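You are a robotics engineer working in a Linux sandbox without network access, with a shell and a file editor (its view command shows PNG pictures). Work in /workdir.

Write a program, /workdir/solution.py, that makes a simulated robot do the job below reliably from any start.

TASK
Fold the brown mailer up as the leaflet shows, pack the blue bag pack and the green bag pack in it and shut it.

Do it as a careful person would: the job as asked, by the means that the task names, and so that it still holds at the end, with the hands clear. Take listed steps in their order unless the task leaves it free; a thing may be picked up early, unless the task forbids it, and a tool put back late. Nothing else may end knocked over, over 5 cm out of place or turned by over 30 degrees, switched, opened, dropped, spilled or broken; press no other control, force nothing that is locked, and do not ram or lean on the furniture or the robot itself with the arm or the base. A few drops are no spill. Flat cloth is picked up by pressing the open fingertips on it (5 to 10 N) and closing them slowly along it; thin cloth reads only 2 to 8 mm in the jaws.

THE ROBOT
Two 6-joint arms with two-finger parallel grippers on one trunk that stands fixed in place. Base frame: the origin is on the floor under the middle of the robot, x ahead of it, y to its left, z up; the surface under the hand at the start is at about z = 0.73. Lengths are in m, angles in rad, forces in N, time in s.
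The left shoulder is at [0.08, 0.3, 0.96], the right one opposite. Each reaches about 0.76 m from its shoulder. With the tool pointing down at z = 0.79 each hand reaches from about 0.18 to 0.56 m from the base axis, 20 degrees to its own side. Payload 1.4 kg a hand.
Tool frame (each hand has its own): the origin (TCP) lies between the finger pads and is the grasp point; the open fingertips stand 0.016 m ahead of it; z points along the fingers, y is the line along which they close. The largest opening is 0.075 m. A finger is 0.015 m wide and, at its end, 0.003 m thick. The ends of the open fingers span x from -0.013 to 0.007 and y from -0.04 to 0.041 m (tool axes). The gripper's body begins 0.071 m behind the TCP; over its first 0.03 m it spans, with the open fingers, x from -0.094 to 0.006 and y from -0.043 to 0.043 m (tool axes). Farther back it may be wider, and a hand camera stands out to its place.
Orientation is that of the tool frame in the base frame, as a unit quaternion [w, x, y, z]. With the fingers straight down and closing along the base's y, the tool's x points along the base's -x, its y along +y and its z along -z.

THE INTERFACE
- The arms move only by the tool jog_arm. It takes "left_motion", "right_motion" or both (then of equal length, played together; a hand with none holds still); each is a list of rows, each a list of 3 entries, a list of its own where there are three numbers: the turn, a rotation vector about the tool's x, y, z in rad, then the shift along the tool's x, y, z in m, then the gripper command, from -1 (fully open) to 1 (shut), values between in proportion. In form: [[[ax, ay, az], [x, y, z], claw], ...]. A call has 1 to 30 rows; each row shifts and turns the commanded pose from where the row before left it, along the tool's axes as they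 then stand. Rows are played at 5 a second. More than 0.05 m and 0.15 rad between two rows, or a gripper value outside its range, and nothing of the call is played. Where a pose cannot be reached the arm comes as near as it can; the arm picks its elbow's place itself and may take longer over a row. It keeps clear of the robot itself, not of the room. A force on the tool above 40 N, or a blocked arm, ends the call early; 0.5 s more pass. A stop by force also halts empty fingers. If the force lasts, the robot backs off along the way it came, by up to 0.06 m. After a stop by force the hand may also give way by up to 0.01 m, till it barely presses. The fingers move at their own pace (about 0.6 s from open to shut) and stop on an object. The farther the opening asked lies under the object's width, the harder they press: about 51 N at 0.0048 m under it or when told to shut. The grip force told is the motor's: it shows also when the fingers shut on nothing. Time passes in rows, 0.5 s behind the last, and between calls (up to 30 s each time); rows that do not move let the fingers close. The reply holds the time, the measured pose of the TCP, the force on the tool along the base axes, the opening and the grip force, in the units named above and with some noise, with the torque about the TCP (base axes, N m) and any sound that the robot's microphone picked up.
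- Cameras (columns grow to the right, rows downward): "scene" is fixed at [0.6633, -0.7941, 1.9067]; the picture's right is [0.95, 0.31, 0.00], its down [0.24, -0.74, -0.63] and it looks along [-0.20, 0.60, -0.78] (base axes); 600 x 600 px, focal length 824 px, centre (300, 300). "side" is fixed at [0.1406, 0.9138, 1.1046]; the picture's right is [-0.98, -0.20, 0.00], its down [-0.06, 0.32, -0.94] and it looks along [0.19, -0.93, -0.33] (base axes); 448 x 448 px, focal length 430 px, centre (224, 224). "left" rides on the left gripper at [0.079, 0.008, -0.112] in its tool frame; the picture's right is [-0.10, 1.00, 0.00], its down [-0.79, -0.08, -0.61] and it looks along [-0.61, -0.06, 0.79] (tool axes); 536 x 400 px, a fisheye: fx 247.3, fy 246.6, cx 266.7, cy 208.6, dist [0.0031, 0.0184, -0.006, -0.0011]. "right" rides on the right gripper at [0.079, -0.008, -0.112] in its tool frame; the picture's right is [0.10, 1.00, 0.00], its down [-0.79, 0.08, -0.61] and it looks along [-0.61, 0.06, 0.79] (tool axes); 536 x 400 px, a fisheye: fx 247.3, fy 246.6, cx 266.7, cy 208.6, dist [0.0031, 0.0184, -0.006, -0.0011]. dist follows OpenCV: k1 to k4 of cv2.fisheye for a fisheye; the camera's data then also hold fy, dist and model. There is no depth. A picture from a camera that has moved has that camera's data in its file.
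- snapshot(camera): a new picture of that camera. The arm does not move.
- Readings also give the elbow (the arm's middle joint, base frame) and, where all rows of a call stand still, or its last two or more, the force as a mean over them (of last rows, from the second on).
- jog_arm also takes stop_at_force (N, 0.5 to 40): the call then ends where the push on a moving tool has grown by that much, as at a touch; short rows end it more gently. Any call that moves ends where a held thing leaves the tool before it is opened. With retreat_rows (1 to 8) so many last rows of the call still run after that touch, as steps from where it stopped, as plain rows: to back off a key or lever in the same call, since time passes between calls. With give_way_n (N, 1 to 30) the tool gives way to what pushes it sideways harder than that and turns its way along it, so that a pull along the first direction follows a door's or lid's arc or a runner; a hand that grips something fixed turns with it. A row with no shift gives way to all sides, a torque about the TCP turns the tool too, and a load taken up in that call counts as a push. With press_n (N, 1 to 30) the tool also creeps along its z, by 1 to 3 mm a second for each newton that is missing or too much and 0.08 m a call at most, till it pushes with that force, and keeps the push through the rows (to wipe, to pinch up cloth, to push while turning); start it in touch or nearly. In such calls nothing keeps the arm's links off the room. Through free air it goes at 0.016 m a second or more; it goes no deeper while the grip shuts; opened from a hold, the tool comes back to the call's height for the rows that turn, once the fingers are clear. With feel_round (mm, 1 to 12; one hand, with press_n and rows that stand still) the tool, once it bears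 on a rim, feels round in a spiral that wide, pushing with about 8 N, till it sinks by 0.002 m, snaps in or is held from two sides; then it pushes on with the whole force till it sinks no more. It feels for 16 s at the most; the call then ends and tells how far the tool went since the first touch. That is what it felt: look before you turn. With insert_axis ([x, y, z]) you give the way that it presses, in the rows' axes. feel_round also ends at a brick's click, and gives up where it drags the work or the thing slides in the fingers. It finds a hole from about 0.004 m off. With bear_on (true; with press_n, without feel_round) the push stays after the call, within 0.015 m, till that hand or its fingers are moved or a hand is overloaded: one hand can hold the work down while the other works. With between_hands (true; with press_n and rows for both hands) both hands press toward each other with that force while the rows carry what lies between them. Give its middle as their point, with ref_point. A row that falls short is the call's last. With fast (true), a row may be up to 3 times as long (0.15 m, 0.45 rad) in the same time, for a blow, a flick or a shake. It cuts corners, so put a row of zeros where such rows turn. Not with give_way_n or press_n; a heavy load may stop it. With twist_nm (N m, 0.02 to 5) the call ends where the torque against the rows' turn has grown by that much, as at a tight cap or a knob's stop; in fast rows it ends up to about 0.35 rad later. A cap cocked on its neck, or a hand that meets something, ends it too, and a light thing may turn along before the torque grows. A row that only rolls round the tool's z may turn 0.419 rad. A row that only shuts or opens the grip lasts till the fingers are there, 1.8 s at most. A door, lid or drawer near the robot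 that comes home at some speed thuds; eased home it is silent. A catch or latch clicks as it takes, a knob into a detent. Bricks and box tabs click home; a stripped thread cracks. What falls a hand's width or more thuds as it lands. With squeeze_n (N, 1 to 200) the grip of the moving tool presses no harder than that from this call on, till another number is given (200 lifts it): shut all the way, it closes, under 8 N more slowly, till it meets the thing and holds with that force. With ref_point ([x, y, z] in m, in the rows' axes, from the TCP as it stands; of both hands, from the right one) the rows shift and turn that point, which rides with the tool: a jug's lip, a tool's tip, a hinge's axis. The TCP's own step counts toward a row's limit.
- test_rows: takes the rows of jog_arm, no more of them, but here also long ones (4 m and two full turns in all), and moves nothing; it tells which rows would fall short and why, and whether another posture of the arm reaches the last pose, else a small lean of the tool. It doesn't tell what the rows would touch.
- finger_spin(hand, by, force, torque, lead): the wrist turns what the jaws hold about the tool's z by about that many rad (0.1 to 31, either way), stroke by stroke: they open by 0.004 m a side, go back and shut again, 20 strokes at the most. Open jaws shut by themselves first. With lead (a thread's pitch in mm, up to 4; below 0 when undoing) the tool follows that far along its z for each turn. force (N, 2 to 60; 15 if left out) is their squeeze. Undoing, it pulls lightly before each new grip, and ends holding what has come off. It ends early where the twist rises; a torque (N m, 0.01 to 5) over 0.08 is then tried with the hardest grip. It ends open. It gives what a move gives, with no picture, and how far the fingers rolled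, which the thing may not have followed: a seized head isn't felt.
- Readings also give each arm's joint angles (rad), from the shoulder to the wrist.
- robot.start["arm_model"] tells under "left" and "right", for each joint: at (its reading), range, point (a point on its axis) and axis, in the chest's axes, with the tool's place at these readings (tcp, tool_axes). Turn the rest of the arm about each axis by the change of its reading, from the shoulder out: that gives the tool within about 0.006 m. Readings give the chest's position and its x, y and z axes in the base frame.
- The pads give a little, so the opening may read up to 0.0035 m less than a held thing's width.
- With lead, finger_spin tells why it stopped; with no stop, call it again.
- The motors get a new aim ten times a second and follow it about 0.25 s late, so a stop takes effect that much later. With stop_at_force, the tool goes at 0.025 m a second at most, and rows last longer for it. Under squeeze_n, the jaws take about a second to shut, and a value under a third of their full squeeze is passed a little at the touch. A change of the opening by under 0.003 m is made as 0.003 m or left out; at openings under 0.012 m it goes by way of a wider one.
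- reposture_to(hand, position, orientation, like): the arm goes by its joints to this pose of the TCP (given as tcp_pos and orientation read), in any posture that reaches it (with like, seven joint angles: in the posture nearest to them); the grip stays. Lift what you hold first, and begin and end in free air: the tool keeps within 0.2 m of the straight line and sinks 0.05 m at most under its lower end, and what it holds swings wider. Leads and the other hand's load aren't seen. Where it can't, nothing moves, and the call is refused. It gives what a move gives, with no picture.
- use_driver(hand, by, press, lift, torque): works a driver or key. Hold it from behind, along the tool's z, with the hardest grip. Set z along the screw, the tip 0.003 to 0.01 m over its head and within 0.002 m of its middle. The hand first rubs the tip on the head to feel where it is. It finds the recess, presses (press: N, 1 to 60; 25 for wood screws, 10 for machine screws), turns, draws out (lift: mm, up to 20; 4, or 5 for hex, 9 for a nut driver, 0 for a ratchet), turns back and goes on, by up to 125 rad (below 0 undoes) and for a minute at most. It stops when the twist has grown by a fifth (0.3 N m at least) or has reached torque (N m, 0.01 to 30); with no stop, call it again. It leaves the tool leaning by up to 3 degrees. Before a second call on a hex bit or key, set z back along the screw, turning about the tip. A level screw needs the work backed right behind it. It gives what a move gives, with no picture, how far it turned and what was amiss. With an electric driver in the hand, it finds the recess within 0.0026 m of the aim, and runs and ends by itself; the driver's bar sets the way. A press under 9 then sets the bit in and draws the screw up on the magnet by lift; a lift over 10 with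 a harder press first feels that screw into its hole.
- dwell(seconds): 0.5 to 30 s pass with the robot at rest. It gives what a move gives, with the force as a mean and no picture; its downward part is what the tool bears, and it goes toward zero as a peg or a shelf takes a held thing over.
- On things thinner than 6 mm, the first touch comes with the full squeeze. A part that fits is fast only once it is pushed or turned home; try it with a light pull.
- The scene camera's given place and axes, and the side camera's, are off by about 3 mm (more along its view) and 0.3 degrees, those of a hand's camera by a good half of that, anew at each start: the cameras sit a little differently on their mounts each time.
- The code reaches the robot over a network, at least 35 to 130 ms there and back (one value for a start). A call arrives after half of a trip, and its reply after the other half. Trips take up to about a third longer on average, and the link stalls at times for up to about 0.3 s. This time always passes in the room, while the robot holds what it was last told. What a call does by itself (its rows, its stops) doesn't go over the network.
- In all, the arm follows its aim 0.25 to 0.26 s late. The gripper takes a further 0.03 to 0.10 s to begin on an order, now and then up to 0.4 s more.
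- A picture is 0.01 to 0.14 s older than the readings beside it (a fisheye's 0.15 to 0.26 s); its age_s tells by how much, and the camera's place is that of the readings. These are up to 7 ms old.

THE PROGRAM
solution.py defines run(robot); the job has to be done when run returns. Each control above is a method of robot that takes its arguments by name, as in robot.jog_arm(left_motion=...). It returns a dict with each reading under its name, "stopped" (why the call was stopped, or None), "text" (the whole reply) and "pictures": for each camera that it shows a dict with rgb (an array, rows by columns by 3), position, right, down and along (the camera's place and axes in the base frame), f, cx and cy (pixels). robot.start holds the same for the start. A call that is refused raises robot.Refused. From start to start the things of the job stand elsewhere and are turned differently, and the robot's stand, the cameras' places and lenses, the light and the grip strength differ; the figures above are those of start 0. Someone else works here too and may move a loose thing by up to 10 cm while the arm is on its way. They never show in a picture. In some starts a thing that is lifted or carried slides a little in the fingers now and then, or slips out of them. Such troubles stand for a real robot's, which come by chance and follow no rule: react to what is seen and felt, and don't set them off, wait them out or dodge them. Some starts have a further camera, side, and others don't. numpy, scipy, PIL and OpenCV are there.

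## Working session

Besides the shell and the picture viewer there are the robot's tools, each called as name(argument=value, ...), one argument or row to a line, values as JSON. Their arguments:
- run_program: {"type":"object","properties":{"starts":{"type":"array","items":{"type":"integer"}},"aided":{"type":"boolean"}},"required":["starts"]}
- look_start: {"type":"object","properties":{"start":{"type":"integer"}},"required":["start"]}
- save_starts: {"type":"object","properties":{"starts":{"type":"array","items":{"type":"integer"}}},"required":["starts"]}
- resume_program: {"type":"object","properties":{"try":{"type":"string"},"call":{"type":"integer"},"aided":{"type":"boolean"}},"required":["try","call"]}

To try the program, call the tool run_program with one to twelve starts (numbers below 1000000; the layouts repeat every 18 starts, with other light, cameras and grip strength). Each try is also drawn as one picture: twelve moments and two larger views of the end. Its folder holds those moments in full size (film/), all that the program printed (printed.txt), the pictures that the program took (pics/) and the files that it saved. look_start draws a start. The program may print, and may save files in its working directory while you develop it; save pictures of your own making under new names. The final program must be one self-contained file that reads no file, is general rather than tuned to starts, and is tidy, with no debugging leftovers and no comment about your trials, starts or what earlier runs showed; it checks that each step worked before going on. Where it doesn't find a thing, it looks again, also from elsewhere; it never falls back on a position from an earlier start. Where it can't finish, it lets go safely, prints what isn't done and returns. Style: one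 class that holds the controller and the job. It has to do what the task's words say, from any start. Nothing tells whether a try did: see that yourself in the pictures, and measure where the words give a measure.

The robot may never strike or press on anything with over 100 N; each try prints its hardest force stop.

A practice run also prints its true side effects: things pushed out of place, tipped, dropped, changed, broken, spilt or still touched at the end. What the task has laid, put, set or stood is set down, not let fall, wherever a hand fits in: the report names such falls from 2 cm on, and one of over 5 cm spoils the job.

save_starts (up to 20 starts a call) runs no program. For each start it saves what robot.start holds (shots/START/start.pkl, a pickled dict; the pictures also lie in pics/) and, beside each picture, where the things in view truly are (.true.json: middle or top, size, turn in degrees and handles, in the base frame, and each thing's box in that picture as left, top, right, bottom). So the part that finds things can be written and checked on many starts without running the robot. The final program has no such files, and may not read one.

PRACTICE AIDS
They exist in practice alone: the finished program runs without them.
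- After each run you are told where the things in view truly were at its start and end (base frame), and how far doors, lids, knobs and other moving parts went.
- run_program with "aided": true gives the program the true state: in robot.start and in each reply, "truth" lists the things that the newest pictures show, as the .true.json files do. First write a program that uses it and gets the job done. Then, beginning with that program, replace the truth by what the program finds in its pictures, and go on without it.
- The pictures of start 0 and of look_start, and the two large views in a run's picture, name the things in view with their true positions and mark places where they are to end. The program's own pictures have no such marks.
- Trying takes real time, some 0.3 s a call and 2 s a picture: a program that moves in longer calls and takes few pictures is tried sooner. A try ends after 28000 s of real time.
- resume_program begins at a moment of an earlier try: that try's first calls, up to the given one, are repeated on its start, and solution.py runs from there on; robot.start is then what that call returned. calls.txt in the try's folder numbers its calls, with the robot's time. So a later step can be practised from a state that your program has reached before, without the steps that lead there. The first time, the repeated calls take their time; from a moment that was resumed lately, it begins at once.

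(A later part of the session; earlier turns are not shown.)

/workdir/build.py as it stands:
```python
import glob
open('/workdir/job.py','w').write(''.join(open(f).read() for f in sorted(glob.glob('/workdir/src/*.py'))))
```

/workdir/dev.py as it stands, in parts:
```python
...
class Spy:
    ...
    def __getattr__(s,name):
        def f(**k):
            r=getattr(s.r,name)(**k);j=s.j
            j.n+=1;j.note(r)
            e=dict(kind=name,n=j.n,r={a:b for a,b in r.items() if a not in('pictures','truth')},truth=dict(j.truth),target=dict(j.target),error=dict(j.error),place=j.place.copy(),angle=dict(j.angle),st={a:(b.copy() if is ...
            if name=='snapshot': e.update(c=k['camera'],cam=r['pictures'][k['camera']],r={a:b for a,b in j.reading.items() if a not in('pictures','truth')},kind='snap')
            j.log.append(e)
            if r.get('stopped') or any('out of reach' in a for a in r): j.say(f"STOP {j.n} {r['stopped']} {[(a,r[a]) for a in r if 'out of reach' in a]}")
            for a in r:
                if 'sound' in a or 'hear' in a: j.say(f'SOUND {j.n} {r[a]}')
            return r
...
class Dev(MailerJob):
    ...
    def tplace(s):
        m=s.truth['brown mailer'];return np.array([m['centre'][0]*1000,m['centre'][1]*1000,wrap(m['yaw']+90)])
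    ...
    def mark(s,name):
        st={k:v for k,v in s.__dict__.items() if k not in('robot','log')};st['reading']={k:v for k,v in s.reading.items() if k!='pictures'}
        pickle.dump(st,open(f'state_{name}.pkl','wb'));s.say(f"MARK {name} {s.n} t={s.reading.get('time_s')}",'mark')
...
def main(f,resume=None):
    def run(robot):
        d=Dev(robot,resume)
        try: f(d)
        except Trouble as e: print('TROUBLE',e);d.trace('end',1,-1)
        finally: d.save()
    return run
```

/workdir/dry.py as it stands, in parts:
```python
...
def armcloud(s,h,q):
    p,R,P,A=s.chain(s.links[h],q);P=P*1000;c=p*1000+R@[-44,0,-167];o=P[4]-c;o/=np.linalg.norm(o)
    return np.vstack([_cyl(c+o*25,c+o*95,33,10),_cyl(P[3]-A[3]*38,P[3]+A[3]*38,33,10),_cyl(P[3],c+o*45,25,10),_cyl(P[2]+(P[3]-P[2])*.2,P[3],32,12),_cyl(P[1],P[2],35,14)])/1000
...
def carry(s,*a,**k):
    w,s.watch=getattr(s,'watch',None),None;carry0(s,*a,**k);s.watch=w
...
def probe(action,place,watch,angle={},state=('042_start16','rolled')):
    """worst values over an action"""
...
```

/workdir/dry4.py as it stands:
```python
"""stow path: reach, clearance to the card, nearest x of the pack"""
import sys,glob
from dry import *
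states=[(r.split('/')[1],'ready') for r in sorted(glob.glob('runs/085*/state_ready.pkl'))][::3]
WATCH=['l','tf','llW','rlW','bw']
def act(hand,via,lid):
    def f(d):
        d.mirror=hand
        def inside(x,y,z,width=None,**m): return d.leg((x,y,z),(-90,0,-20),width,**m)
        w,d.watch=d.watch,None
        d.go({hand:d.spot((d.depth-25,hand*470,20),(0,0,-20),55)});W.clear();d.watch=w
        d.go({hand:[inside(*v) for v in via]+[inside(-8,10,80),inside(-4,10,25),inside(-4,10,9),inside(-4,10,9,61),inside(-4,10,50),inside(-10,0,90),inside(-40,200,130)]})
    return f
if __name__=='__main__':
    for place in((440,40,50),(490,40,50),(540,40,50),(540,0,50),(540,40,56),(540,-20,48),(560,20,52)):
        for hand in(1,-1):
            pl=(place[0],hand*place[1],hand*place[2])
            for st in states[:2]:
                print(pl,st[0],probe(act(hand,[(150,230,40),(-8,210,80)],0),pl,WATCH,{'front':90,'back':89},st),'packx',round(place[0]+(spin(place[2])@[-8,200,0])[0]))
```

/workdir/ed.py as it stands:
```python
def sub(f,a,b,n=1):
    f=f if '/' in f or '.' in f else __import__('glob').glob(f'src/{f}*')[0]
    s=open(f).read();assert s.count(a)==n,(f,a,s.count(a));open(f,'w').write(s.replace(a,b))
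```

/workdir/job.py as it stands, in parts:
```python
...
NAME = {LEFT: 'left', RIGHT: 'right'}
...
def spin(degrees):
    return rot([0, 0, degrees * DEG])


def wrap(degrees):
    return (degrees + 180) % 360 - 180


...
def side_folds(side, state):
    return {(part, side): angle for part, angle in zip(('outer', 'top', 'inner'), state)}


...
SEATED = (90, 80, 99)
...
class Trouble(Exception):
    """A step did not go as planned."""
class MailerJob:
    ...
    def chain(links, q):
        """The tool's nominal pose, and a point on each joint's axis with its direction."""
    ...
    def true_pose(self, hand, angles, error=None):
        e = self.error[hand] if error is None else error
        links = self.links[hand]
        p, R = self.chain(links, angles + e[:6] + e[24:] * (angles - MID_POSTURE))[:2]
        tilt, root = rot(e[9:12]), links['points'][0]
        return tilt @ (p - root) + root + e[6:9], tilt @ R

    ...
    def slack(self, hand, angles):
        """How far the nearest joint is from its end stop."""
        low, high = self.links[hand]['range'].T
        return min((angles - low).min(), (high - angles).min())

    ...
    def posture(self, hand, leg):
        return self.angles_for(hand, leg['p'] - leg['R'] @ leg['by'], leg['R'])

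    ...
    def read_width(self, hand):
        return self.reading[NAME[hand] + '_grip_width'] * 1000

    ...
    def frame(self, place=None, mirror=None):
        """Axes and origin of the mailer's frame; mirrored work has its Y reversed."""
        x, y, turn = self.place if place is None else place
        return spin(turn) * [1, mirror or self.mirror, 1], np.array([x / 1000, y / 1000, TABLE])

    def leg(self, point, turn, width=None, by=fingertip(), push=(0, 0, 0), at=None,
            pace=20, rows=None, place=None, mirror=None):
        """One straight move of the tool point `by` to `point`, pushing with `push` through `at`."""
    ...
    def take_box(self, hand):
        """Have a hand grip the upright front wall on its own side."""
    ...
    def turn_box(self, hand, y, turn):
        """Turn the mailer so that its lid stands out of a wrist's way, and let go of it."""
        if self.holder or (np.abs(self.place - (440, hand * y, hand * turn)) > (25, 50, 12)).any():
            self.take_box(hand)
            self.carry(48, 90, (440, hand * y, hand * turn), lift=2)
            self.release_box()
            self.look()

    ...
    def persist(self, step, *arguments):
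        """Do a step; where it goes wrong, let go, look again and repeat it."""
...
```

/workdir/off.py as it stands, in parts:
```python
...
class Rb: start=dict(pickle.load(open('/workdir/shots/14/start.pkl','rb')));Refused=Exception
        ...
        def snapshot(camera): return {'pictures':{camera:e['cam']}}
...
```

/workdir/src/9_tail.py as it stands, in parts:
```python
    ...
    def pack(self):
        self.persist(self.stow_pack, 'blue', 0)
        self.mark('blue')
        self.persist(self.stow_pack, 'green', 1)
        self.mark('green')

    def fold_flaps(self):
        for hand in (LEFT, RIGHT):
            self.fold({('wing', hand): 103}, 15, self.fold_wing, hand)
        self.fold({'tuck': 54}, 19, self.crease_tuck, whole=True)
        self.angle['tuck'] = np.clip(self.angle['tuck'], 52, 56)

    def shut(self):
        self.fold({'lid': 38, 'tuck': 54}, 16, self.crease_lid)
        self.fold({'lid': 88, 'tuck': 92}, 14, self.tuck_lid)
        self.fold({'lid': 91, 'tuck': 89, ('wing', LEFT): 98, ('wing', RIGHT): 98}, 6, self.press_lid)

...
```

```bash
cd /workdir && ls runs/091_start1015 runs/085_start52; grep -n "mark(" src/*.py; grep -n "MARK\|above\|inside" runs/091_start1015/full.txt runs/091_start1016/full.txt runs/085_start52/full.txt | cut -c1-220; grep -h "near\|inside\|pack" runs/091_start1015/full.txt | cut -c1-160
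```

```text
runs/085_start52:
calls.txt
film
film.png
full.txt
log.pkl
pics
printed.txt
solution.py
state_blue.pkl
state_crease_lid.pkl
state_crease_tuck.pkl
state_fold_ear-1-1.pkl
state_fold_ear-11.pkl
state_fold_ear1-1.pkl
state_fold_ear11.pkl
state_fold_wing-1.pkl
state_fold_wing1.pkl
state_green.pkl
state_press_lid.pkl
state_ready.pkl
state_roll_side-1.pkl
state_roll_side1.pkl
state_stand_back_wall.pkl
state_start_back_wall.pkl
state_start_front_wall.pkl
state_tuck_lid.pkl

runs/091_start1015:
calls.txt
film
film.png
full.txt
log.pkl
pics
printed.txt
solution.py
state_blue.pkl
state_crease_lid.pkl
state_crease_tuck.pkl
state_fold_ear-1-1.pkl
state_fold_ear-11.pkl
state_fold_ear1-1.pkl
state_fold_ear11.pkl
state_fold_wing-1.pkl
state_fold_wing1.pkl
state_green.pkl
state_press_lid.pkl
state_ready.pkl
state_roll_side-1.pkl
state_roll_side1.pkl
state_stand_back_wall.pkl
state_start_back_wall.pkl
state_start_front_wall.pkl
state_tuck_lid.pkl
src/9_tail.py:33:                self.mark(step.__name__ + ''.join(map(str, arguments)))
src/9_tail.py:43:        self.mark('ready')
src/9_tail.py:66:        self.mark('blue')
src/9_tail.py:68:        self.mark('green')
runs/091_start1015/full.txt:47:MARK ready 90 t=197.4
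runs/091_start1015/full.txt:61:MARK start_front_wall 148 t=309.4
runs/091_start1015/full.txt:66:MARK start_back_wall 160 t=365.9
runs/091_start1015/full.txt:72:MARK stand_back_wall 182 t=472.5
runs/091_start1015/full.txt:77:MARK fold_ear1-1 197 t=529.9
runs/091_start1015/full.txt:80:MARK fold_ear11 204 t=573.5
runs/091_start1015/full.txt:86:MARK fold_ear-1-1 225 t=641.2
runs/091_start1015/full.txt:89:MARK fold_ear-11 232 t=686.3
runs/091_start1015/full.txt:99:MARK roll_side-1 253 t=730.1
runs/091_start1015/full.txt:110:MARK roll_side1 282 t=784.1
runs/091_start1015/full.txt:118:[305] above l[-10.2   0.3  80. ] F[ 1.1  5.1 -0.2] w54.0 | [431  34  50] z-0 t0 back=89 front=90 Lbe=90 Lfe=90 Li=99 Lo=90 Lt=80 Rbe=90? Rfe=90 Ri=98 Ro=90? Rt=81
runs/091_start1015/full.txt:119:[309] inside blue [430.   35.  139.1] 0.86 err [ 6.   5.  -0.9]
runs/091_start1015/full.txt:121:MARK blue 314 t=852.3
runs/091_start1015/full.txt:130:[341] above r[-8.8 -4.1 77.4] F[ 0.3  5.2 -0.1] w54.0 | [437 -42 -50] z-0 t0 back=90 front=90 Lbe=90? Lfe=90? Li=99 Lo=90? Lt=80 Rbe=90 Rfe=90 Ri=98 Ro=90 Rt=81
runs/091_start1015/full.txt:131:[345] inside green [438.4 -40.   43.1] 0.75 err [5.4 6.  1.1]
runs/091_start1015/full.txt:133:MARK green 350 t=934.5
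runs/091_start1015/full.txt:139:MARK fold_wing1 368 t=995.0
runs/091_start1015/full.txt:146:MARK fold_wing-1 392 t=1062.9
runs/091_start1015/full.txt:154:MARK crease_tuck 417 t=1120.8
runs/091_start1015/full.txt:158:MARK crease_lid 427 t=1151.0
runs/091_start1015/full.txt:166:MARK tuck_lid 442 t=1187.6
runs/091_start1015/full.txt:169:MARK press_lid 449 t=1220.2
runs/091_start1016/full.txt:44:MARK ready 81 t=174.5
runs/091_start1016/full.txt:50:MARK start_front_wall 103 t=225.7
runs/091_start1016/full.txt:55:MARK start_back_wall 115 t=282.3
runs/091_start1016/full.txt:61:MARK stand_back_wall 137 t=387.1
runs/091_start1016/full.txt:66:MARK fold_ear1-1 152 t=443.1
runs/091_start1016/full.txt:69:MARK fold_ear11 159 t=486.6
runs/091_start1016/full.txt:75:MARK fold_ear-1-1 180 t=550.9
runs/091_start1016/full.txt:78:MARK fold_ear-11 187 t=594.4
runs/091_start1016/full.txt:88:MARK roll_side-1 208 t=636.9
runs/091_start1016/full.txt:99:MARK roll_side1 237 t=688.5
runs/091_start1016/full.txt:107:[260] above l[-7.6 -4.  78.4] F[ 0.1  5.  -0.2] w53.9 | [439  33  50] z-0 t0 back=89 front=90 Lbe=90 Lfe=90 Li=98 Lo=90 Lt=81 Rbe=90? Rfe=90? Ri=98 Ro=90 Rt=82
runs/091_start1016/full.txt:108:[264] inside blue [439.1  40.  139.8] 0.88 err [3.1 6.  0.8]
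runs/091_start1016/full.txt:110:MARK blue 269 t=752.8
runs/091_start1016/full.txt:119:[296] above r[-8.5 -4.4 78.7] F[0.4 5.9 0.3] w53.9 | [441 -44 -50] z-0 t0 back=89 front=90 Lbe=90? Lfe=90 Li=98 Lo=90 Lt=81 Rbe=90 Rfe=90? Ri=98 Ro=90 Rt=82
runs/091_start1016/full.txt:120:[300] inside green [445.  -35.5  41.3] 0.67 err [ 2.   5.5 -0.7]
runs/091_start1016/full.txt:122:MARK green 305 t=828.0
runs/091_start1016/full.txt:128:MARK fold_wing1 323 t=889.3
runs/091_start1016/full.txt:135:MARK fold_wing-1 347 t=954.9
runs/091_start1016/full.txt:143:MARK crease_tuck 372 t=1011.2
runs/091_start1016/full.txt:147:MARK crease_lid 382 t=1042.0
runs/091_start1016/full.txt:155:MARK tuck_lid 397 t=1077.9
runs/091_start1016/full.txt:158:MARK press_lid 404 t=1110.2
runs/085_start52/full.txt:47:MARK ready 93 t=209.7
runs/085_start52/full.txt:54:MARK start_front_wall 120 t=271.6
runs/085_start52/full.txt:59:MARK start_back_wall 133 t=329.6
runs/085_start52/full.txt:65:MARK stand_back_wall 155 t=435.8
runs/085_start52/full.txt:70:MARK fold_ear1-1 170 t=492.9
runs/085_start52/full.txt:73:MARK fold_ear11 177 t=536.6
runs/085_start52/full.txt:79:MARK fold_ear-1-1 198 t=602.1
runs/085_start52/full.txt:82:MARK fold_ear-11 205 t=645.8
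runs/085_start52/full.txt:92:MARK roll_side-1 226 t=690.0
runs/085_start52/full.txt:103:MARK roll_side1 255 t=743.9
runs/085_start52/full.txt:111:[279] above l[-5.   0.9 79.3] F[0.1 5.7 0.1] w54.2 | [440  34  50] z-0 t0 back=89 front=90 Lbe=90 Lfe=90 Li=99 Lo=90 Lt=80 Rbe=90? Rfe=90? Ri=98 Ro=90 Rt=81
runs/085_start52/full.txt:112:[283] inside blue [433.7  41.2 139.9] 0.87 err [-3.3  6.2 -0.1]
runs/085_start52/full.txt:114:MARK blue 288 t=810.7
runs/085_start52/full.txt:123:[316] above r[-6.6  4.3 81.5] F[ 0.4  5.6 -0.1] w54.0 | [445 -42 -50] z-0 t0 back=89 front=90 Lbe=90? Lfe=90? Li=99 Lo=90? Lt=80 Rbe=90 Rfe=90 Ri=98 Ro=90 Rt=81
runs/085_start52/full.txt:124:[320] inside green [438.6 -45.4  42. ] 0.77 err [-2.4  4.6  1. ]
runs/085_start52/full.txt:126:MARK green 325 t=890.5
runs/085_start52/full.txt:132:MARK fold_wing1 343 t=951.1
runs/085_start52/full.txt:139:MARK fold_wing-1 367 t=1018.1
runs/085_start52/full.txt:147:MARK crease_tuck 392 t=1076.2
runs/085_start52/full.txt:151:MARK crease_lid 402 t=1107.6
runs/085_start52/full.txt:159:MARK tuck_lid 417 t=1144.6
runs/085_start52/full.txt:162:MARK press_lid 424 t=1177.3
[21] pack blue [496. 260. 168.] 0.79 err [9. 5. 1.]
[23] near blue [493.5 260.5 166. ] 0.73 err [ 6.5  5.5 -1. ]
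[25] near blue [492.5 262.5 168. ] 0.64 err [5.5 7.5 1. ]
[32] pack green [ 616. -272.    0.] 0.38 err [ 0. -6. 84.]
[33] pack green [ 620. -260.   96.] 0.68 err [4. 6. 0.]
[37] pack green [ 544. -284.   96.] 0.65 err [-2.  4.  1.]
[39] near green [ 550.5 -282.    94. ] 0.73 err [ 4.5  6.  -1. ]
[41] near green [ 551.  -281.5   94. ] 0.67 err [ 5.   6.5 -1. ]
[300] near blue [400.5 466.5   0. ] 0.71 err [ 2.5  5.5 -1. ]
[302] near blue [401. 467.   0.] 0.64 err [ 3.  6. -1.]
[309] inside blue [430.   35.  139.1] 0.86 err [ 6.   5.  -0.9]
[336] near green [ 417. -475.    0.] 0.73 err [12. -2.  0.]
[338] near green [ 413. -473.    0.] 0.70 err [8. 0. 0.]
[345] inside green [438.4 -40.   43.1] 0.75 err [5.4 6.  1.1]
```

```bash
cd /workdir && python - <<'E'
from ed import sub
sub('6','''    def turn_box(self, hand, y, turn):
        """Turn the mailer so that its lid stands out of a wrist's way, and let go of it."""
        if self.holder or (np.abs(self.place - (440, hand * y, hand * turn)) > (25, 50, 12)).any():
            self.take_box(hand)
            self.carry(48, 90, (440, hand * y, hand * turn), lift=2)
''','''    def turn_box(self, hand, y, turn, ahead=440):
        """Turn the mailer so that its lid stands out of a wrist's way, and let go of it."""
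        goal = max(ahead, self.depth), hand * y, hand * turn
        if self.holder or (np.abs(self.place - goal) > (25, 50, 12)).any():
            self.take_box(hand)
            self.carry(48, 90, goal, lift=2)
''')
sub('7','''        """Lay a pack lengthwise in the middle of the mailer, on `level` packs that are in it already."""
''','''        """Lay a pack lengthwise in the middle of the mailer, on `level` packs that are in it already.

        The mailer is stood so far out that the pack's way round the lid stays over the table."""
''')
sub('7','''        self.turn_box(hand, 40, 50)
''','''        out = np.clip(self.limit - 700, 0, 95)
        self.turn_box(hand, 40 + out / 4, 50 + out / 40, 440 + out)
''')
E
cat > dry5.py <<'E'
from dry4 import *
import dry
def motor(hand):
    def f(d):
        d.mirror=hand;o=[]
        for p in((-8,10,80),(-4,10,25),(-4,10,9),(-4,-30,9),(-10,0,90)):
            q=d.posture(hand,d.leg(p,(-90,0,-20),55));R,t=d.frame();c=(armcloud(d,hand,q)-d.chain(d.links[hand],q)[0]+d.true_pose(hand,q)[0]-t)@R*1000
            c=c[(np.abs(c[:,1])<100)&(c[:,2]<225)];o.append((round(54-c[:,0].max(initial=-99)),round(d.slack(hand,q),2),round(q[2],2)))
        print('   motor gap, slack, elbow',o)
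    return f
for out in(0,50,95):
    for hand in(1,-1):
        pl=(440+out,hand*(40+out/4),hand*(50+out/40))
        for st in states:
            print(pl,st[0],probe(act(hand,[(150,230,40),(-8,210,80)],0),pl,WATCH,{'front':90,'back':89},st),'packx',round(pl[0]+(spin(abs(pl[2]))@[-8,205,0])[0]))
        probe(motor(hand),pl,WATCH,{},states[0])
E
timeout 560 python dry5.py; sed -i 's/for pl in((440,-50,100),(490,-50,100).*/for pl in((440,-50,100),(465,-50,100),(490,-50,100),(465,-100,100),(465,-50,88),(465,-50,112)):/' dry3.py; ls runs/06[14]*/state_ready.pkl | wc -l; timeout 300 python dry3.py | grep "crease\|tuck"
```

```text
(440, 40.0, 50.0) 085_start52 lim 0.54 l 3 17; slab 39 18; far -522; card 3 l l 36; packx 278
(440, 40.0, 50.0) 085_start56 lim 0.56 l 3 18; slab 39 18; far -522; card 3 l l 36; packx 278
(440, 40.0, 50.0) 085_start59 lim 0.56 l 3 18; slab 39 18; far -522; card 3 l l 35; packx 278
(440, 40.0, 50.0) 085_start62 lim 0.55 l 3 16; slab 39 17; far -522; card 3 l l 36; packx 278
   motor gap, slack, elbow [(153, np.float64(0.99), np.float64(1.59)), (25, np.float64(1.16), np.float64(1.66)), (22, np.float64(1.21), np.float64(1.67)), (23, np.float64(1.09), np.float64(1.41)), (153, np.float64(0.94), np.float64(1.51))]
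(440, -40.0, -50.0) 085_start52 lim 0.52 r 3 17; slab 39 18; far -522; card 3 l r 35; packx 278
(440, -40.0, -50.0) 085_start56 lim 0.53 r 3 18; slab 39 18; far -522; card 3 l r 35; packx 278
(440, -40.0, -50.0) 085_start59 lim 0.54 r 3 18; slab 39 18; far -522; card 3 l r 35; packx 278
(440, -40.0, -50.0) 085_start62 lim 0.51 r 3 18; slab 39 18; far -522; card 3 l r 36; packx 278
   motor gap, slack, elbow [(153, np.float64(0.99), np.float64(1.62)), (22, np.float64(1.16), np.float64(1.68)), (18, np.float64(1.21), np.float64(1.69)), (19, np.float64(1.08), np.float64(1.44)), (153, np.float64(0.93), np.float64(1.54))]
(490, 52.5, 51.25) 085_start52 lim 0.69 l 3 18; slab 66 18; far -572; card 3 l l 35; packx 325
(490, 52.5, 51.25) 085_start56 lim 0.72 l 3 17; slab 66 18; far -572; card 3 l l 35; packx 325
(490, 52.5, 51.25) 085_start59 lim 0.72 l 3 17; slab 66 18; far -572; card 3 l l 35; packx 325
(490, 52.5, 51.25) 085_start62 lim 0.7 l 3 17; slab 62 18; far -572; card 3 l l 35; packx 325
   motor gap, slack, elbow [(153, np.float64(0.9), np.float64(1.36)), (22, np.float64(1.06), np.float64(1.43)), (18, np.float64(1.1), np.float64(1.45)), (18, np.float64(0.95), np.float64(1.14)), (153, np.float64(0.83), np.float64(1.27))]
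(490, -52.5, -51.25) 085_start52 lim 0.67 r 3 18; slab 66 18; far -572; card 3 l r 34; packx 325
(490, -52.5, -51.25) 085_start56 lim 0.68 r 3 18; slab 66 18; far -572; card 3 l r 34; packx 325
(490, -52.5, -51.25) 085_start59 lim 0.7 r 3 18; slab 64 18; far -572; card 3 l r 34; packx 325
(490, -52.5, -51.25) 085_start62 lim 0.66 r 3 18; slab 66 18; far -572; card 3 l r 35; packx 325
   motor gap, slack, elbow [(153, np.float64(0.89), np.float64(1.39)), (18, np.float64(1.05), np.float64(1.45)), (13, np.float64(1.09), np.float64(1.46)), (14, np.float64(0.94), np.float64(1.16)), (153, np.float64(0.83), np.float64(1.3))]
(535, 63.75, 52.375) 085_start52 lim 0.7 l 4 42; slab 102 18; far -617; card 3 l l 36; packx 368
(535, 63.75, 52.375) 085_start56 lim 0.59 l 4 42; slab 100 18; far -617; card 3 l l 36; packx 368
(535, 63.75, 52.375) 085_start59 lim 0.58 l 4 42; slab 101 18; far -617; card 3 l l 36; packx 368
(535, 63.75, 52.375) 085_start62 lim 0.65 l 4 42; slab 95 18; far -617; card 3 l l 36; packx 368
   motor gap, slack, elbow [(153, np.float64(0.77), np.float64(1.09)), (19, np.float64(0.93), np.float64(1.17)), (15, np.float64(0.97), np.float64(1.19)), (16, np.float64(0.73), np.float64(0.77)), (153, np.float64(0.7), np.float64(0.98))]
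(535, -63.75, -52.375) 085_start52 lim 0.69 r 4 42; slab 101 18; far -617; card 3 l r 36; packx 368
(535, -63.75, -52.375) 085_start56 lim 0.67 r 4 41; slab 100 18; far -617; card 3 l r 35; packx 368
(535, -63.75, -52.375) 085_start59 lim 0.64 r 4 42; slab 97 18; far -617; card 3 l r 36; packx 368
(535, -63.75, -52.375) 085_start62 lim 0.74 r 4 41; slab 102 18; far -617; card 3 l r 35; packx 368
   motor gap, slack, elbow [(153, np.float64(0.76), np.float64(1.12)), (15, np.float64(0.92), np.float64(1.19)), (9, np.float64(0.96), np.float64(1.2)), (11, np.float64(0.75), np.float64(0.79)), (153, np.float64(0.69), np.float64(1.0))]
18
crease (440, -50, 100) [(np.float64(0.18), 'r', 4), (np.float64(0.22), 'r', 4), (np.float64(0.22), 'r', 4)]
tuck (440, -50, 100) [(np.float64(0.21), 'r', 4), (np.float64(0.25), 'r', 4), (np.float64(0.25), 'r', 4)]
crease (465, -50, 100) [(np.float64(0.18), 'r', 4), (np.float64(0.22), 'r', 4), (np.float64(0.22), 'r', 4)]
tuck (465, -50, 100) [(np.float64(0.2), 'r', 4), (np.float64(0.25), 'r', 4), (np.float64(0.25), 'r', 4)]
crease (490, -50, 100) [(np.float64(0.18), 'r', 4), (np.float64(0.22), 'r', 4), (np.float64(0.22), 'r', 4)]
tuck (490, -50, 100) [(np.float64(0.2), 'r', 4), (np.float64(0.24), 'r', 4), (np.float64(0.24), 'r', 4)]
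crease (465, -100, 100) [(np.float64(0.19), 'r', 4), (np.float64(0.23), 'r', 4), (np.float64(0.23), 'r', 4)]
tuck (465, -100, 100) [(np.float64(0.21), 'r', 4), (np.float64(0.25), 'l', 4), (np.float64(0.25), 'r', 4)]
crease (465, -50, 88) [(np.float64(0.17), 'r', 4), (np.float64(0.21), 'r', 4), (np.float64(0.21), 'r', 4)]
tuck (465, -50, 88) [(np.float64(0.2), 'r', 4), (np.float64(0.23), 'l', 4), (np.float64(0.24), 'l', 4)]
crease (465, -50, 112) [(np.float64(0.18), 'r', 4), (np.float64(0.23), 'r', 4), (np.float64(0.23), 'r', 4)]
tuck (465, -50, 112) [(np.float64(0.2), 'r', 4), (np.float64(0.24), 'r', 4), (np.float64(0.25), 'r', 4)]
```

```bash
cd /workdir && python - <<'E'
from ed import sub
sub('7','self.turn_box(hand, 40 + out / 4, 50 + out / 40, 440 + out)','self.turn_box(hand, 40 + out / 6, 50 + out / 20, 440 + out)')
import build
E
cat > solution.py <<'E'
import sys; sys.path.insert(0,'/workdir')
from dev import *
def f(d):
    d.QUIET=('camera',)
    for hand in NAME: d.angle.update(side_folds(hand, SEATED))
    d.angle.update(front=90, back=89);d.loose=('lid',)
    print('limit',d.limit,d.depth)
    d.pack();d.fold_flaps();d.shut()
run=main(f,('085_start52','roll_side1'))
E
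sed -n 20,70p src/9_tail.py; cat sh.sh
```

```text
        Where the eye cannot tell enough, `whole` also asks that the step has passed all its own checks."""
        self.clicks = 0
        for self.attempt in range(ATTEMPTS):
            passed = not whole
            try:
                step(*arguments)
                self.angle.update(expected)
                passed = True
            except Trouble as trouble:
                print(f'Setback: {trouble}.')
                self.withdraw()
            self.look(expected)
            if passed and all(self.angle[name] > angle - margin for name, angle in expected.items()):
                self.mark(step.__name__ + ''.join(map(str, arguments)))
                return
        raise Trouble('a panel does not stay folded')

    def lay_out(self):
        self.persist(self.survey)
        self.persist(self.move_pack_aside, 'blue', LEFT)
        self.persist(self.move_pack_aside, 'green', RIGHT)
        self.persist(self.align_blank)
        self.persist(self.calibrate_arms, SURVEY_TURNS)
        self.mark('ready')

    def raise_walls(self):
        self.fold({'front': 48}, 23, self.start_front_wall)
        self.fold({'back': 40}, 15, self.start_back_wall)
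        self.loose = ('back',)
        self.persist(self.stand_front_wall)
        self.fold({'back': 82}, 14, self.stand_back_wall)

    def fold_ears(self):
        for hand in (LEFT, RIGHT):
            self.fold({('front ear', hand): 88}, 38, self.fold_ear, hand, -1)
            self.fold({('back ear', hand): 88}, 38, self.fold_ear, hand, 1)

    def roll_sides(self):
        for hand in (RIGHT, LEFT):
            self.fold({('outer', hand): 90}, 18, self.roll_side, hand, whole=True)
            self.angle.update(side_folds(hand, SEATED))
        self.angle.update(front=90, back=89)
        self.loose = ('lid',)

    def pack(self):
        self.persist(self.stow_pack, 'blue', 0)
        self.mark('blue')
        self.persist(self.stow_pack, 'green', 1)
        self.mark('green')

    def fold_flaps(self):
#!/bin/bash
sed -E 's/ [LR](be|fe|i|o|t)=[0-9?-]+//g; s/ z-?0 t0//; s/ (back|front)=(89|9[01])\??//g; s/ [LR]w=10[2-4]\??//g' runs/$1/full.txt | cut -c1-${2:-200}
```

resume_program(
  try="085_start52",
  call=255,
  aided=true,
)

```text
start 52: the program ran to its end; ended at 1179 s after 169 calls; force stops 0; side effects: none; picture: runs/096_start52/film.png
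truly, at the start (base frame, m): brown mailer middle [0.508, -0.143, 0.731], turned 29.0 degrees; blue bag pack middle [0.609, 0.276, 0.738], turned 138.0 degrees; brown mailer inside top [0.506, -0.139, 0.733], turned 29.0 degrees; green bag pack middle [0.58, -0.358, 0.738], turned -87.0 degrees; brown mailer left inner wall middle [0.344, -0.235, 0.731], turned to -0.0 degrees (shut 90.0, open 0.0); brown mailer left front ear middle [0.449, -0.27, 0.731], turned to -0.0 degrees (shut 90.0, open 0.0); brown mailer left wall top middle [0.372, -0.219, 0.731], turned to -0.0 degrees (shut 90.0, open 0.0); brown mailer left outer wall middle [0.401, -0.203, 0.731], turned to -0.0 degrees (shut 90.0, open 0.0); brown mailer tuck flap middle [0.389, 0.07, 0.731], turned to -0.0 degrees (shut 90.0, open 0.0)
truly, at the end (base frame, m): brown mailer middle [0.468, -0.082, 0.731], turned 15.0 degrees; blue bag pack middle [0.469, -0.084, 0.741], turned -165.0 degrees; brown mailer inside top [0.467, -0.078, 0.733], turned 15.0 degrees; brown mailer left front ear middle [0.388, -0.134, 0.76], turned to 89.5 degrees (shut 90.0, open 0.0); brown mailer left wall top middle [0.38, -0.104, 0.791], turned to 80.6 degrees (shut 90.0, open 0.0); brown mailer left outer wall middle [0.377, -0.105, 0.761], turned to 89.6 degrees (shut 90.0, open 0.0); brown mailer left inner wall middle [0.384, -0.103, 0.763], turned to 98.6 degrees (shut 90.0, open 0.0); brown mailer left lid wing middle [0.393, -0.1, 0.767], turned to 103.2 degrees (shut 90.0, open 0.0); brown mailer front wall middle [0.481, -0.134, 0.761], turned to 89.4 degrees (shut 90.0, open 0.0); brown mailer tuck flap middle [0.481, -0.131, 0.76], turned to 88.1 degrees (shut 90.0, open 0.0); brown mailer left back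 ear middle [0.373, -0.076, 0.759], turned to 89.5 degrees (shut 90.0, open 0.0); brown mailer lid middle [0.468, -0.081, 0.788], turned to 91.5 degrees (shut 90.0, open 0.0); brown mailer back wall middle [0.454, -0.03, 0.761], turned to 91.1 degrees (shut 90.0, open 0.0); brown mailer right front ear middle [0.563, -0.089, 0.76], turned to 89.5 degrees (shut 90.0, open 0.0); brown mailer right lid wing middle [0.542, -0.062, 0.767], turned to 103.2 degrees (shut 90.0, open 0.0); brown mailer right wall top middle [0.555, -0.059, 0.791], turned to 81.5 degrees (shut 90.0, open 0.0)
truly, parts that move: brown mailer left inner wall turns from 90 (shut) to 0 (open) degrees: -0 at the start, -0 to 106.8 on the way, 98.6 at the end; brown mailer left front ear turns from 90 (shut) to 0 (open) degrees: -0 at the start, -19.5 to 149.9 on the way, 89.5 at the end; brown mailer left wall top turns from 90 (shut) to 0 (open) degrees: -0 at the start, -0 to 95 on the way, 80.6 at the end; brown mailer left outer wall turns from 90 (shut) to 0 (open) degrees: -0 at the start, -1.7 to 90.4 on the way, 89.6 at the end; brown mailer tuck flap turns from 90 (shut) to 0 (open) degrees: -0 at the start, -1.3 to 115.7 on the way, 88.1 at the end; brown mailer left back ear turns from 90 (shut) to 0 (open) degrees: 0 at the start, -26.6 to 150.6 on the way, 89.5 at the end; brown mailer front wall turns from 90 (shut) to 0 (open) degrees: 0 at the start, 0 to 145 on the way, 89.4 at the end; brown mailer left lid wing turns from 90 (shut) to 0 (open) degrees: 0 at the start, -3.7 to 172 on the way, 103.2 at the end
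t=82? tuck=95
[392] look [468.9 -54.7  99.7] 0.89 435 err [-2.1  3.3 -0.3] t0 lid=1(-1) tuck=44(52)
MARK crease_tuck 392 t=1077.4
[395] insist 2.0 -1.2 r[-31.5   1.6 118.3] F[0.4 0.  3.5] w50.0 | [470 -61 101] z-0 t0 back=91 front=90 Lbe=90 Lfe=90 Li=99 Lw=103 Lo=90 Lt=81 lid=57 Rbe=90? Rfe=90? Ri=98? Rw=103 Ro=90? Rt=82 tuck=66
[397] lid bent r[-31.9   2.2 115.9] F[-0.4 -0.5  3.4] w50.0 | [470 -61 101] z-0 t0 back=91 front=90 Lbe=90 Lfe=90 Li=99 Lw=103 Lo=90 Lt=81 lid=57 Rbe=90? Rfe=90 Ri=98? Rw=103 Ro=90? Rt=82? tuck=66
[402] look [468.9 -56.7 100.7] 0.83 361 err [-2.1  3.3 -0.3] t0 lid=36(33) tuck=50(56)
MARK crease_lid 402 t=1108.8
[403] placed r[-13.8   2.7 156.4] F[-0.  -0.2  3. ] w50.0 l[60.6  0.5 42.2] F[2.2 1.5 3.7] w0.0 | [471 -60 101] z-0 t0 back=91 front=90? Lbe=90 Lfe=90? Li=99 Lw=103 Lo=90 Lt=81 lid=34 Rbe=90 Rfe=90? Ri=98 Rw=103 Ro=90 Rt=82? tuck=57
[406] down -4.4 r[ -2.    3.9 117.3] F[-7.1  2.3  5.5] w50.5 l[60.  -1.6 40.8] F[7.8 2.1 2.4] w0.0 | [471 -59 101] z-0 t0 back=91 front=90 Lbe=90 Lfe=90? Li=99 Lw=103 Lo=90 Lt=81 lid=43 Rbe=90 Rfe=90? Ri=98 Rw=103 Ro=90? Rt=82? tuck=116
[407] down -3.3 r[-10.6   3.6  99.5] F[-4.   0.3  4.7] w50.3 l[60.  -1.6 40.8] F[7.3 2.7 1.9] w0.0 | [471 -59 101] z-0 t0 back=91 front=90 Lbe=90 Lfe=90 Li=99 Lw=103 Lo=90? Lt=81 lid=55 Rbe=90 Rfe=90? Ri=98 Rw=103 Ro=90? Rt=82? tuck=116
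[408] down -3.5 r[-14.3   4.2  84.5] F[-4.5 -0.3  4.1] w50.3 l[60.  -1.6 40.8] F[6.8 1.3 2.3] w0.0 | [471 -59 101] z-0 t0 back=91 front=90 Lbe=90 Lfe=90 Li=99 Lw=103 Lo=90 Lt=81 lid=64 Rbe=90 Rfe=90? Ri=98? Rw=103 Ro=90? Rt=82? tuck=116
[409] down -4.1 r[-14.8   4.5  72.7] F[-4.  -0.7  4.2] w50.5 l[60.1 -1.4 40.3] F[6.2 2.4 1.7] w0.0 | [471 -59 101] z-0 t0 back=91 front=90 Lbe=90 Lfe=90 Li=99 Lw=103 Lo=90 Lt=81 lid=71 Rbe=90 Rfe=90? Ri=98? Rw=103 Ro=90? Rt=82? tuck=116
[412] held r[-61.2  12.6  59.1] F[-2.2  3.2 14.8] w49.5 l[58.7 -2.  40.9] F[1.7 1.6 2.8] w0.0 | [468 -87 105] z-0 t0 back=91 front=89 Lbe=90 Lfe=90 Li=99 Lw=103 Lo=90 Lt=81 lid=92 Rbe=90 Rfe=90? Ri=98? Rw=103 Ro=90? Rt=82 tuck=88
[417] look [466.1 -78.1 104.4] 0.89 323 err [-1.9  3.9 -0.6] t0 lid=90(92) tuck=92(88)
MARK tuck_lid 417 t=1145.5
[419] pressed r[-26.6   7.9  59.9] F[-0.5  3.1 12.8] w0.0 | [468 -82 105] z-0 t0 back=91 front=89 Lbe=90 Lfe=90 Li=99 Lw=103 Lo=90 Lt=81 lid=92 Rbe=90? Rfe=90? Ri=98 Rw=103 Ro=90? Rt=82 tuck=88
[424] look [465.6 -77.7 104.7] 0.88 369 err [-2.4  4.3 -0.3] t0 lid=92(92) tuck=89(88) Lw=98(103) Rw=98(103)
MARK press_lid 424 t=1178.8
```

```bash
cd /workdir && cat solution.py && bash sh.sh 096_start52 | head -32; diff -r src old/src_v1
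```

```text
import sys; sys.path.insert(0,'/workdir')
from dev import *
def f(d):
    d.QUIET=('camera',)
    for hand in NAME: d.angle.update(side_folds(hand, SEATED))
    d.angle.update(front=90, back=89);d.loose=('lid',)
    print('limit',d.limit,d.depth)
    d.pack();d.fold_flaps();d.shut()
run=main(f,('085_start52','roll_side1'))
[261] look [426.9  -5.5   0.6] 0.92 489 err [-2.1  3.5 -0.4] t0 lid=1(-0)
[264] grip front wall l[-54.3  49.7  31.7] F[-3.   3.6  1.6] w2.5 | [431  -9   1]
[271] look [533.4  60.5  55.6] 0.87 408 err [-0.6  5.5 -0.4] t0 lid=2(-0)
[273] near blue [432.  475.5   0. ] 0.75 err [-4.   5.5 -1. ]
[275] near blue [431.  477.5   0. ] 0.67 err [-5.   7.5 -1. ]
[276] astride l[278.7 316.3   0.8] F[-3.3  2.7  2.9] w74.5 | [534  55  56]
[277] gripped l[282.2 314.4   1.5] F[-2.2  1.1  2. ] w54.0 | [534  55  56]
[279] above l[-4.7 -1.7 80.6] F[-0.1  7.6  0.1] w54.0 | [534  55  56]
[283] inside blue [532.4  61.  145.6] 0.85 err [-1.6  5.   0.6]
[288] look [533.9  61.   55.2] 0.86 372 err [-0.1  4.   0.2] t0 lid=0(-1)
MARK blue 288 t=811.5
[291] grip front wall l[-53.2  51.1  30.7] F[0.4 5.3 0.3] w2.2 | [535  57  55] z0 t1
[298] look [464.2   2.8   0.2] 0.95 487 err [-1.8  3.8  0.2] t0 lid=0(-1)
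[301] grip front wall r[-55.5  48.1  34.7] F[-2.9  3.3  2.2] w2.5 | [466   0   0]
[308] look [538.9 -58.3 -54.7] 0.82 422 err [-0.1  0.7  0.3] t0 lid=2(-1)
[310] near green [ 438. -472.    0.] 0.77 err [ 1.  2. -1.]
[312] near green [ 435.5 -470.     0. ] 0.69 err [-1.5  4.  -1. ]
[313] astride r[278.  323.9   3.4] F[-3.7  2.4  1.7] w75.0 | [539 -59 -55]
[314] gripped r[278.9 322.9   3.2] F[-3.   2.3  2. ] w54.0 | [539 -59 -55]
[316] above r[-5.5 -1.6 82.3] F[-0.6  7.9 -0.1] w54.0 | [539 -59 -55]
[320] inside green [537.9 -62.3  35.3] 0.76 err [-1.1  5.7 -0.7]
[325] look [542.1 -64.3 -53.7] 0.83 392 err [ 0.1  0.7 -0.7] t0 lid=2(-1)
MARK green 325 t=892.2
[328] grip front wall r[-57.2  51.2  31.9] F[-0.2  4.6  0.9] w2.5 | [543 -67 -53]
[333] look [414.3  -1.1  -0.3] 0.92 254 err [-1.7  2.9 -0.3] t0 lid=0(-1)
[336] insist 3.0 -2.0 l[ 58.  118.  112.8] F[ 7.1  1.1 -1.9] w65.0 | [416  -4   0] z0 t1 Lw=35
[338] flat l[ 51.   49.2 113.4] F[4.3 1.1 0. ] w7.0 | [416  -4   0] Lw=172
[343] look [415.7  -1.2   0.8] 0.88 243 err [-0.3  2.8  0.8] t0 lid=1(-1)(104)
MARK fold_wing1 343 t=952.1
[349] look [415.3  -1.2   0.1] 0.87 477 err [-0.7  2.8  0.1] t0 lid=1(-1)
[352] grip front wall l[-55.9  49.5  31.9] F[-2.4  2.3  1. ] w2.5 | [417  -4   0]
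[357] look [420.5   2.3  -0.5] 0.87 216 err [ 1.5  4.3 -0.5] t0 lid=2(-1)
diff -r src/6_sides.py old/src_v1/6_sides.py
45c45
<     def turn_box(self, hand, y, turn, ahead=440):
---
>     def turn_box(self, hand, y, turn):
47,48c47
<         goal = max(ahead, self.depth), hand * y, hand * turn
<         if self.holder or (np.abs(self.place - goal) > (25, 50, 12)).any():
---
>         if self.holder or (np.abs(self.place - (440, hand * y, hand * turn)) > (25, 50, 12)).any():
50c49
<             self.carry(48, 90, goal, lift=2)
---
>             self.carry(48, 90, (440, hand * y, hand * turn), lift=2)
diff -r src/7_lid.py old/src_v1/7_lid.py
5,7c5
<         """Lay a pack lengthwise in the middle of the mailer, on `level` packs that are in it already.
< 
<         The mailer is stood so far out that the pack's way round the lid stays over the table."""
---
>         """Lay a pack lengthwise in the middle of the mailer, on `level` packs that are in it already."""
25,26c23
<         out = np.clip(self.limit - 700, 0, 95)
<         self.turn_box(hand, 40 + out / 6, 50 + out / 20, 440 + out)
---
>         self.turn_box(hand, 40, 50)
```

View /workdir/runs/096_start52/film.png

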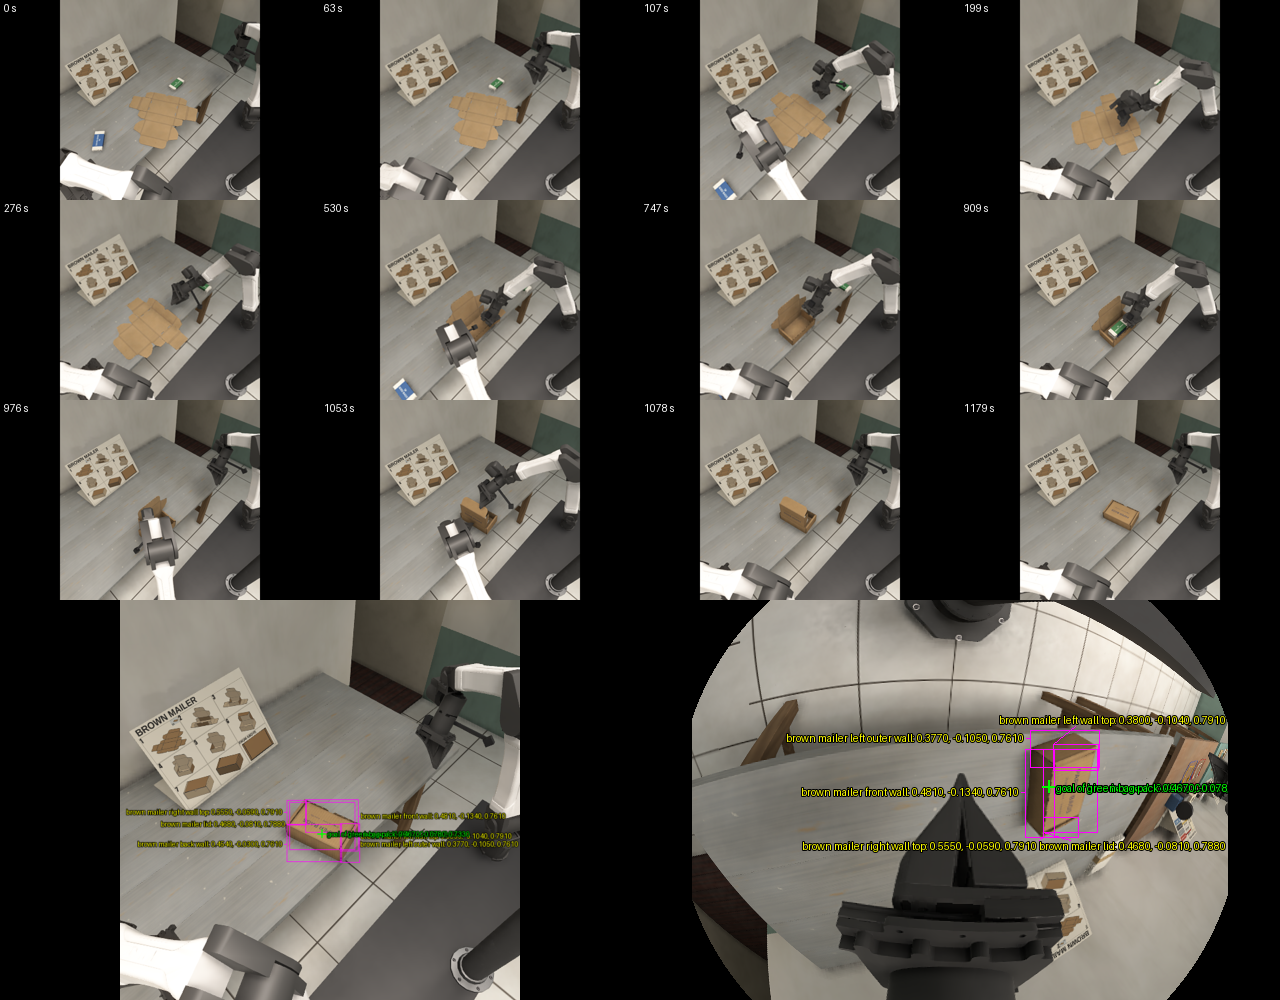

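```bash
cd /workdir && cat > slip.py <<'E'
"""practice only: let a pack go on the last leg, then see how the recovery does"""
from dev import *
def packs(d,tag):
    for c in('scene','left','right'): d.robot.snapshot(camera=c)
    pl=d.tplace()
    for n in('blue','green'):
        t=d.truth.get(n+' bag pack')
        if t: print(f'  [{d.n}] {tag} {n}',(np.array(t['centre'])*1000-[*pl[:2],730])@spin(pl[2]),'yaw',round(wrap(t['yaw']-pl[2]-90)),'tilt',t.get('tilt'),'old' if t['n']<d.n-2 else '')
def trial(Y,which='blue',after=False):
    def f(d):
        d.QUIET=('camera','astride','gripped','grip front wall','look')
        for hand in NAME: d.angle.update(side_folds(hand, SEATED))
        d.angle.update(front=90, back=89);d.loose=('lid',)
        go=d.go;armed=[which=='blue']
        def go2(legs,rest=0,**k):
            h=next(iter(legs));way=legs[h]
            if armed[0] and isinstance(way,list) and len(way)==4 and d.width[h]==0 and d.read_width(h)>45:
                armed[0]=False
                go({h:way[:3]+[d.leg((-8,Y,80),(-90,0,-20))]})
                go({h:d.leg((-8,Y,80),(-90,0,-20),62,rows=4)},rest=3)
                go({h:d.leg((-8,Y,80),(-90,0,-20),0,rows=5)})
                packs(d,'fallen');d.mark('fallen')
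                raise Trouble('let go on purpose')
            return go(legs,rest,**k)
        d.go=go2
        try:
            d.persist(d.stow_pack,'blue',0)
            if which=='green': armed[0]=True;d.persist(d.stow_pack,'green',1)
        finally:
            del d.go;packs(d,'end')
    return f
E
python - <<'E'
s=open('/workdir/dev.py').read()
s=s.replace("if a not in('robot','log','reading','sounds')}","if a not in('robot','log','reading','sounds','go')}").replace("if k not in('robot','log')}","if k not in('robot','log','go')}")
open('/workdir/dev.py','w').write(s)
E
cat > solution.py <<'E'
import sys; sys.path.insert(0,'/workdir')
from slip import *
run=main(trial(70),('085_start52','roll_side1'))
E
```

```text
(no output)
```

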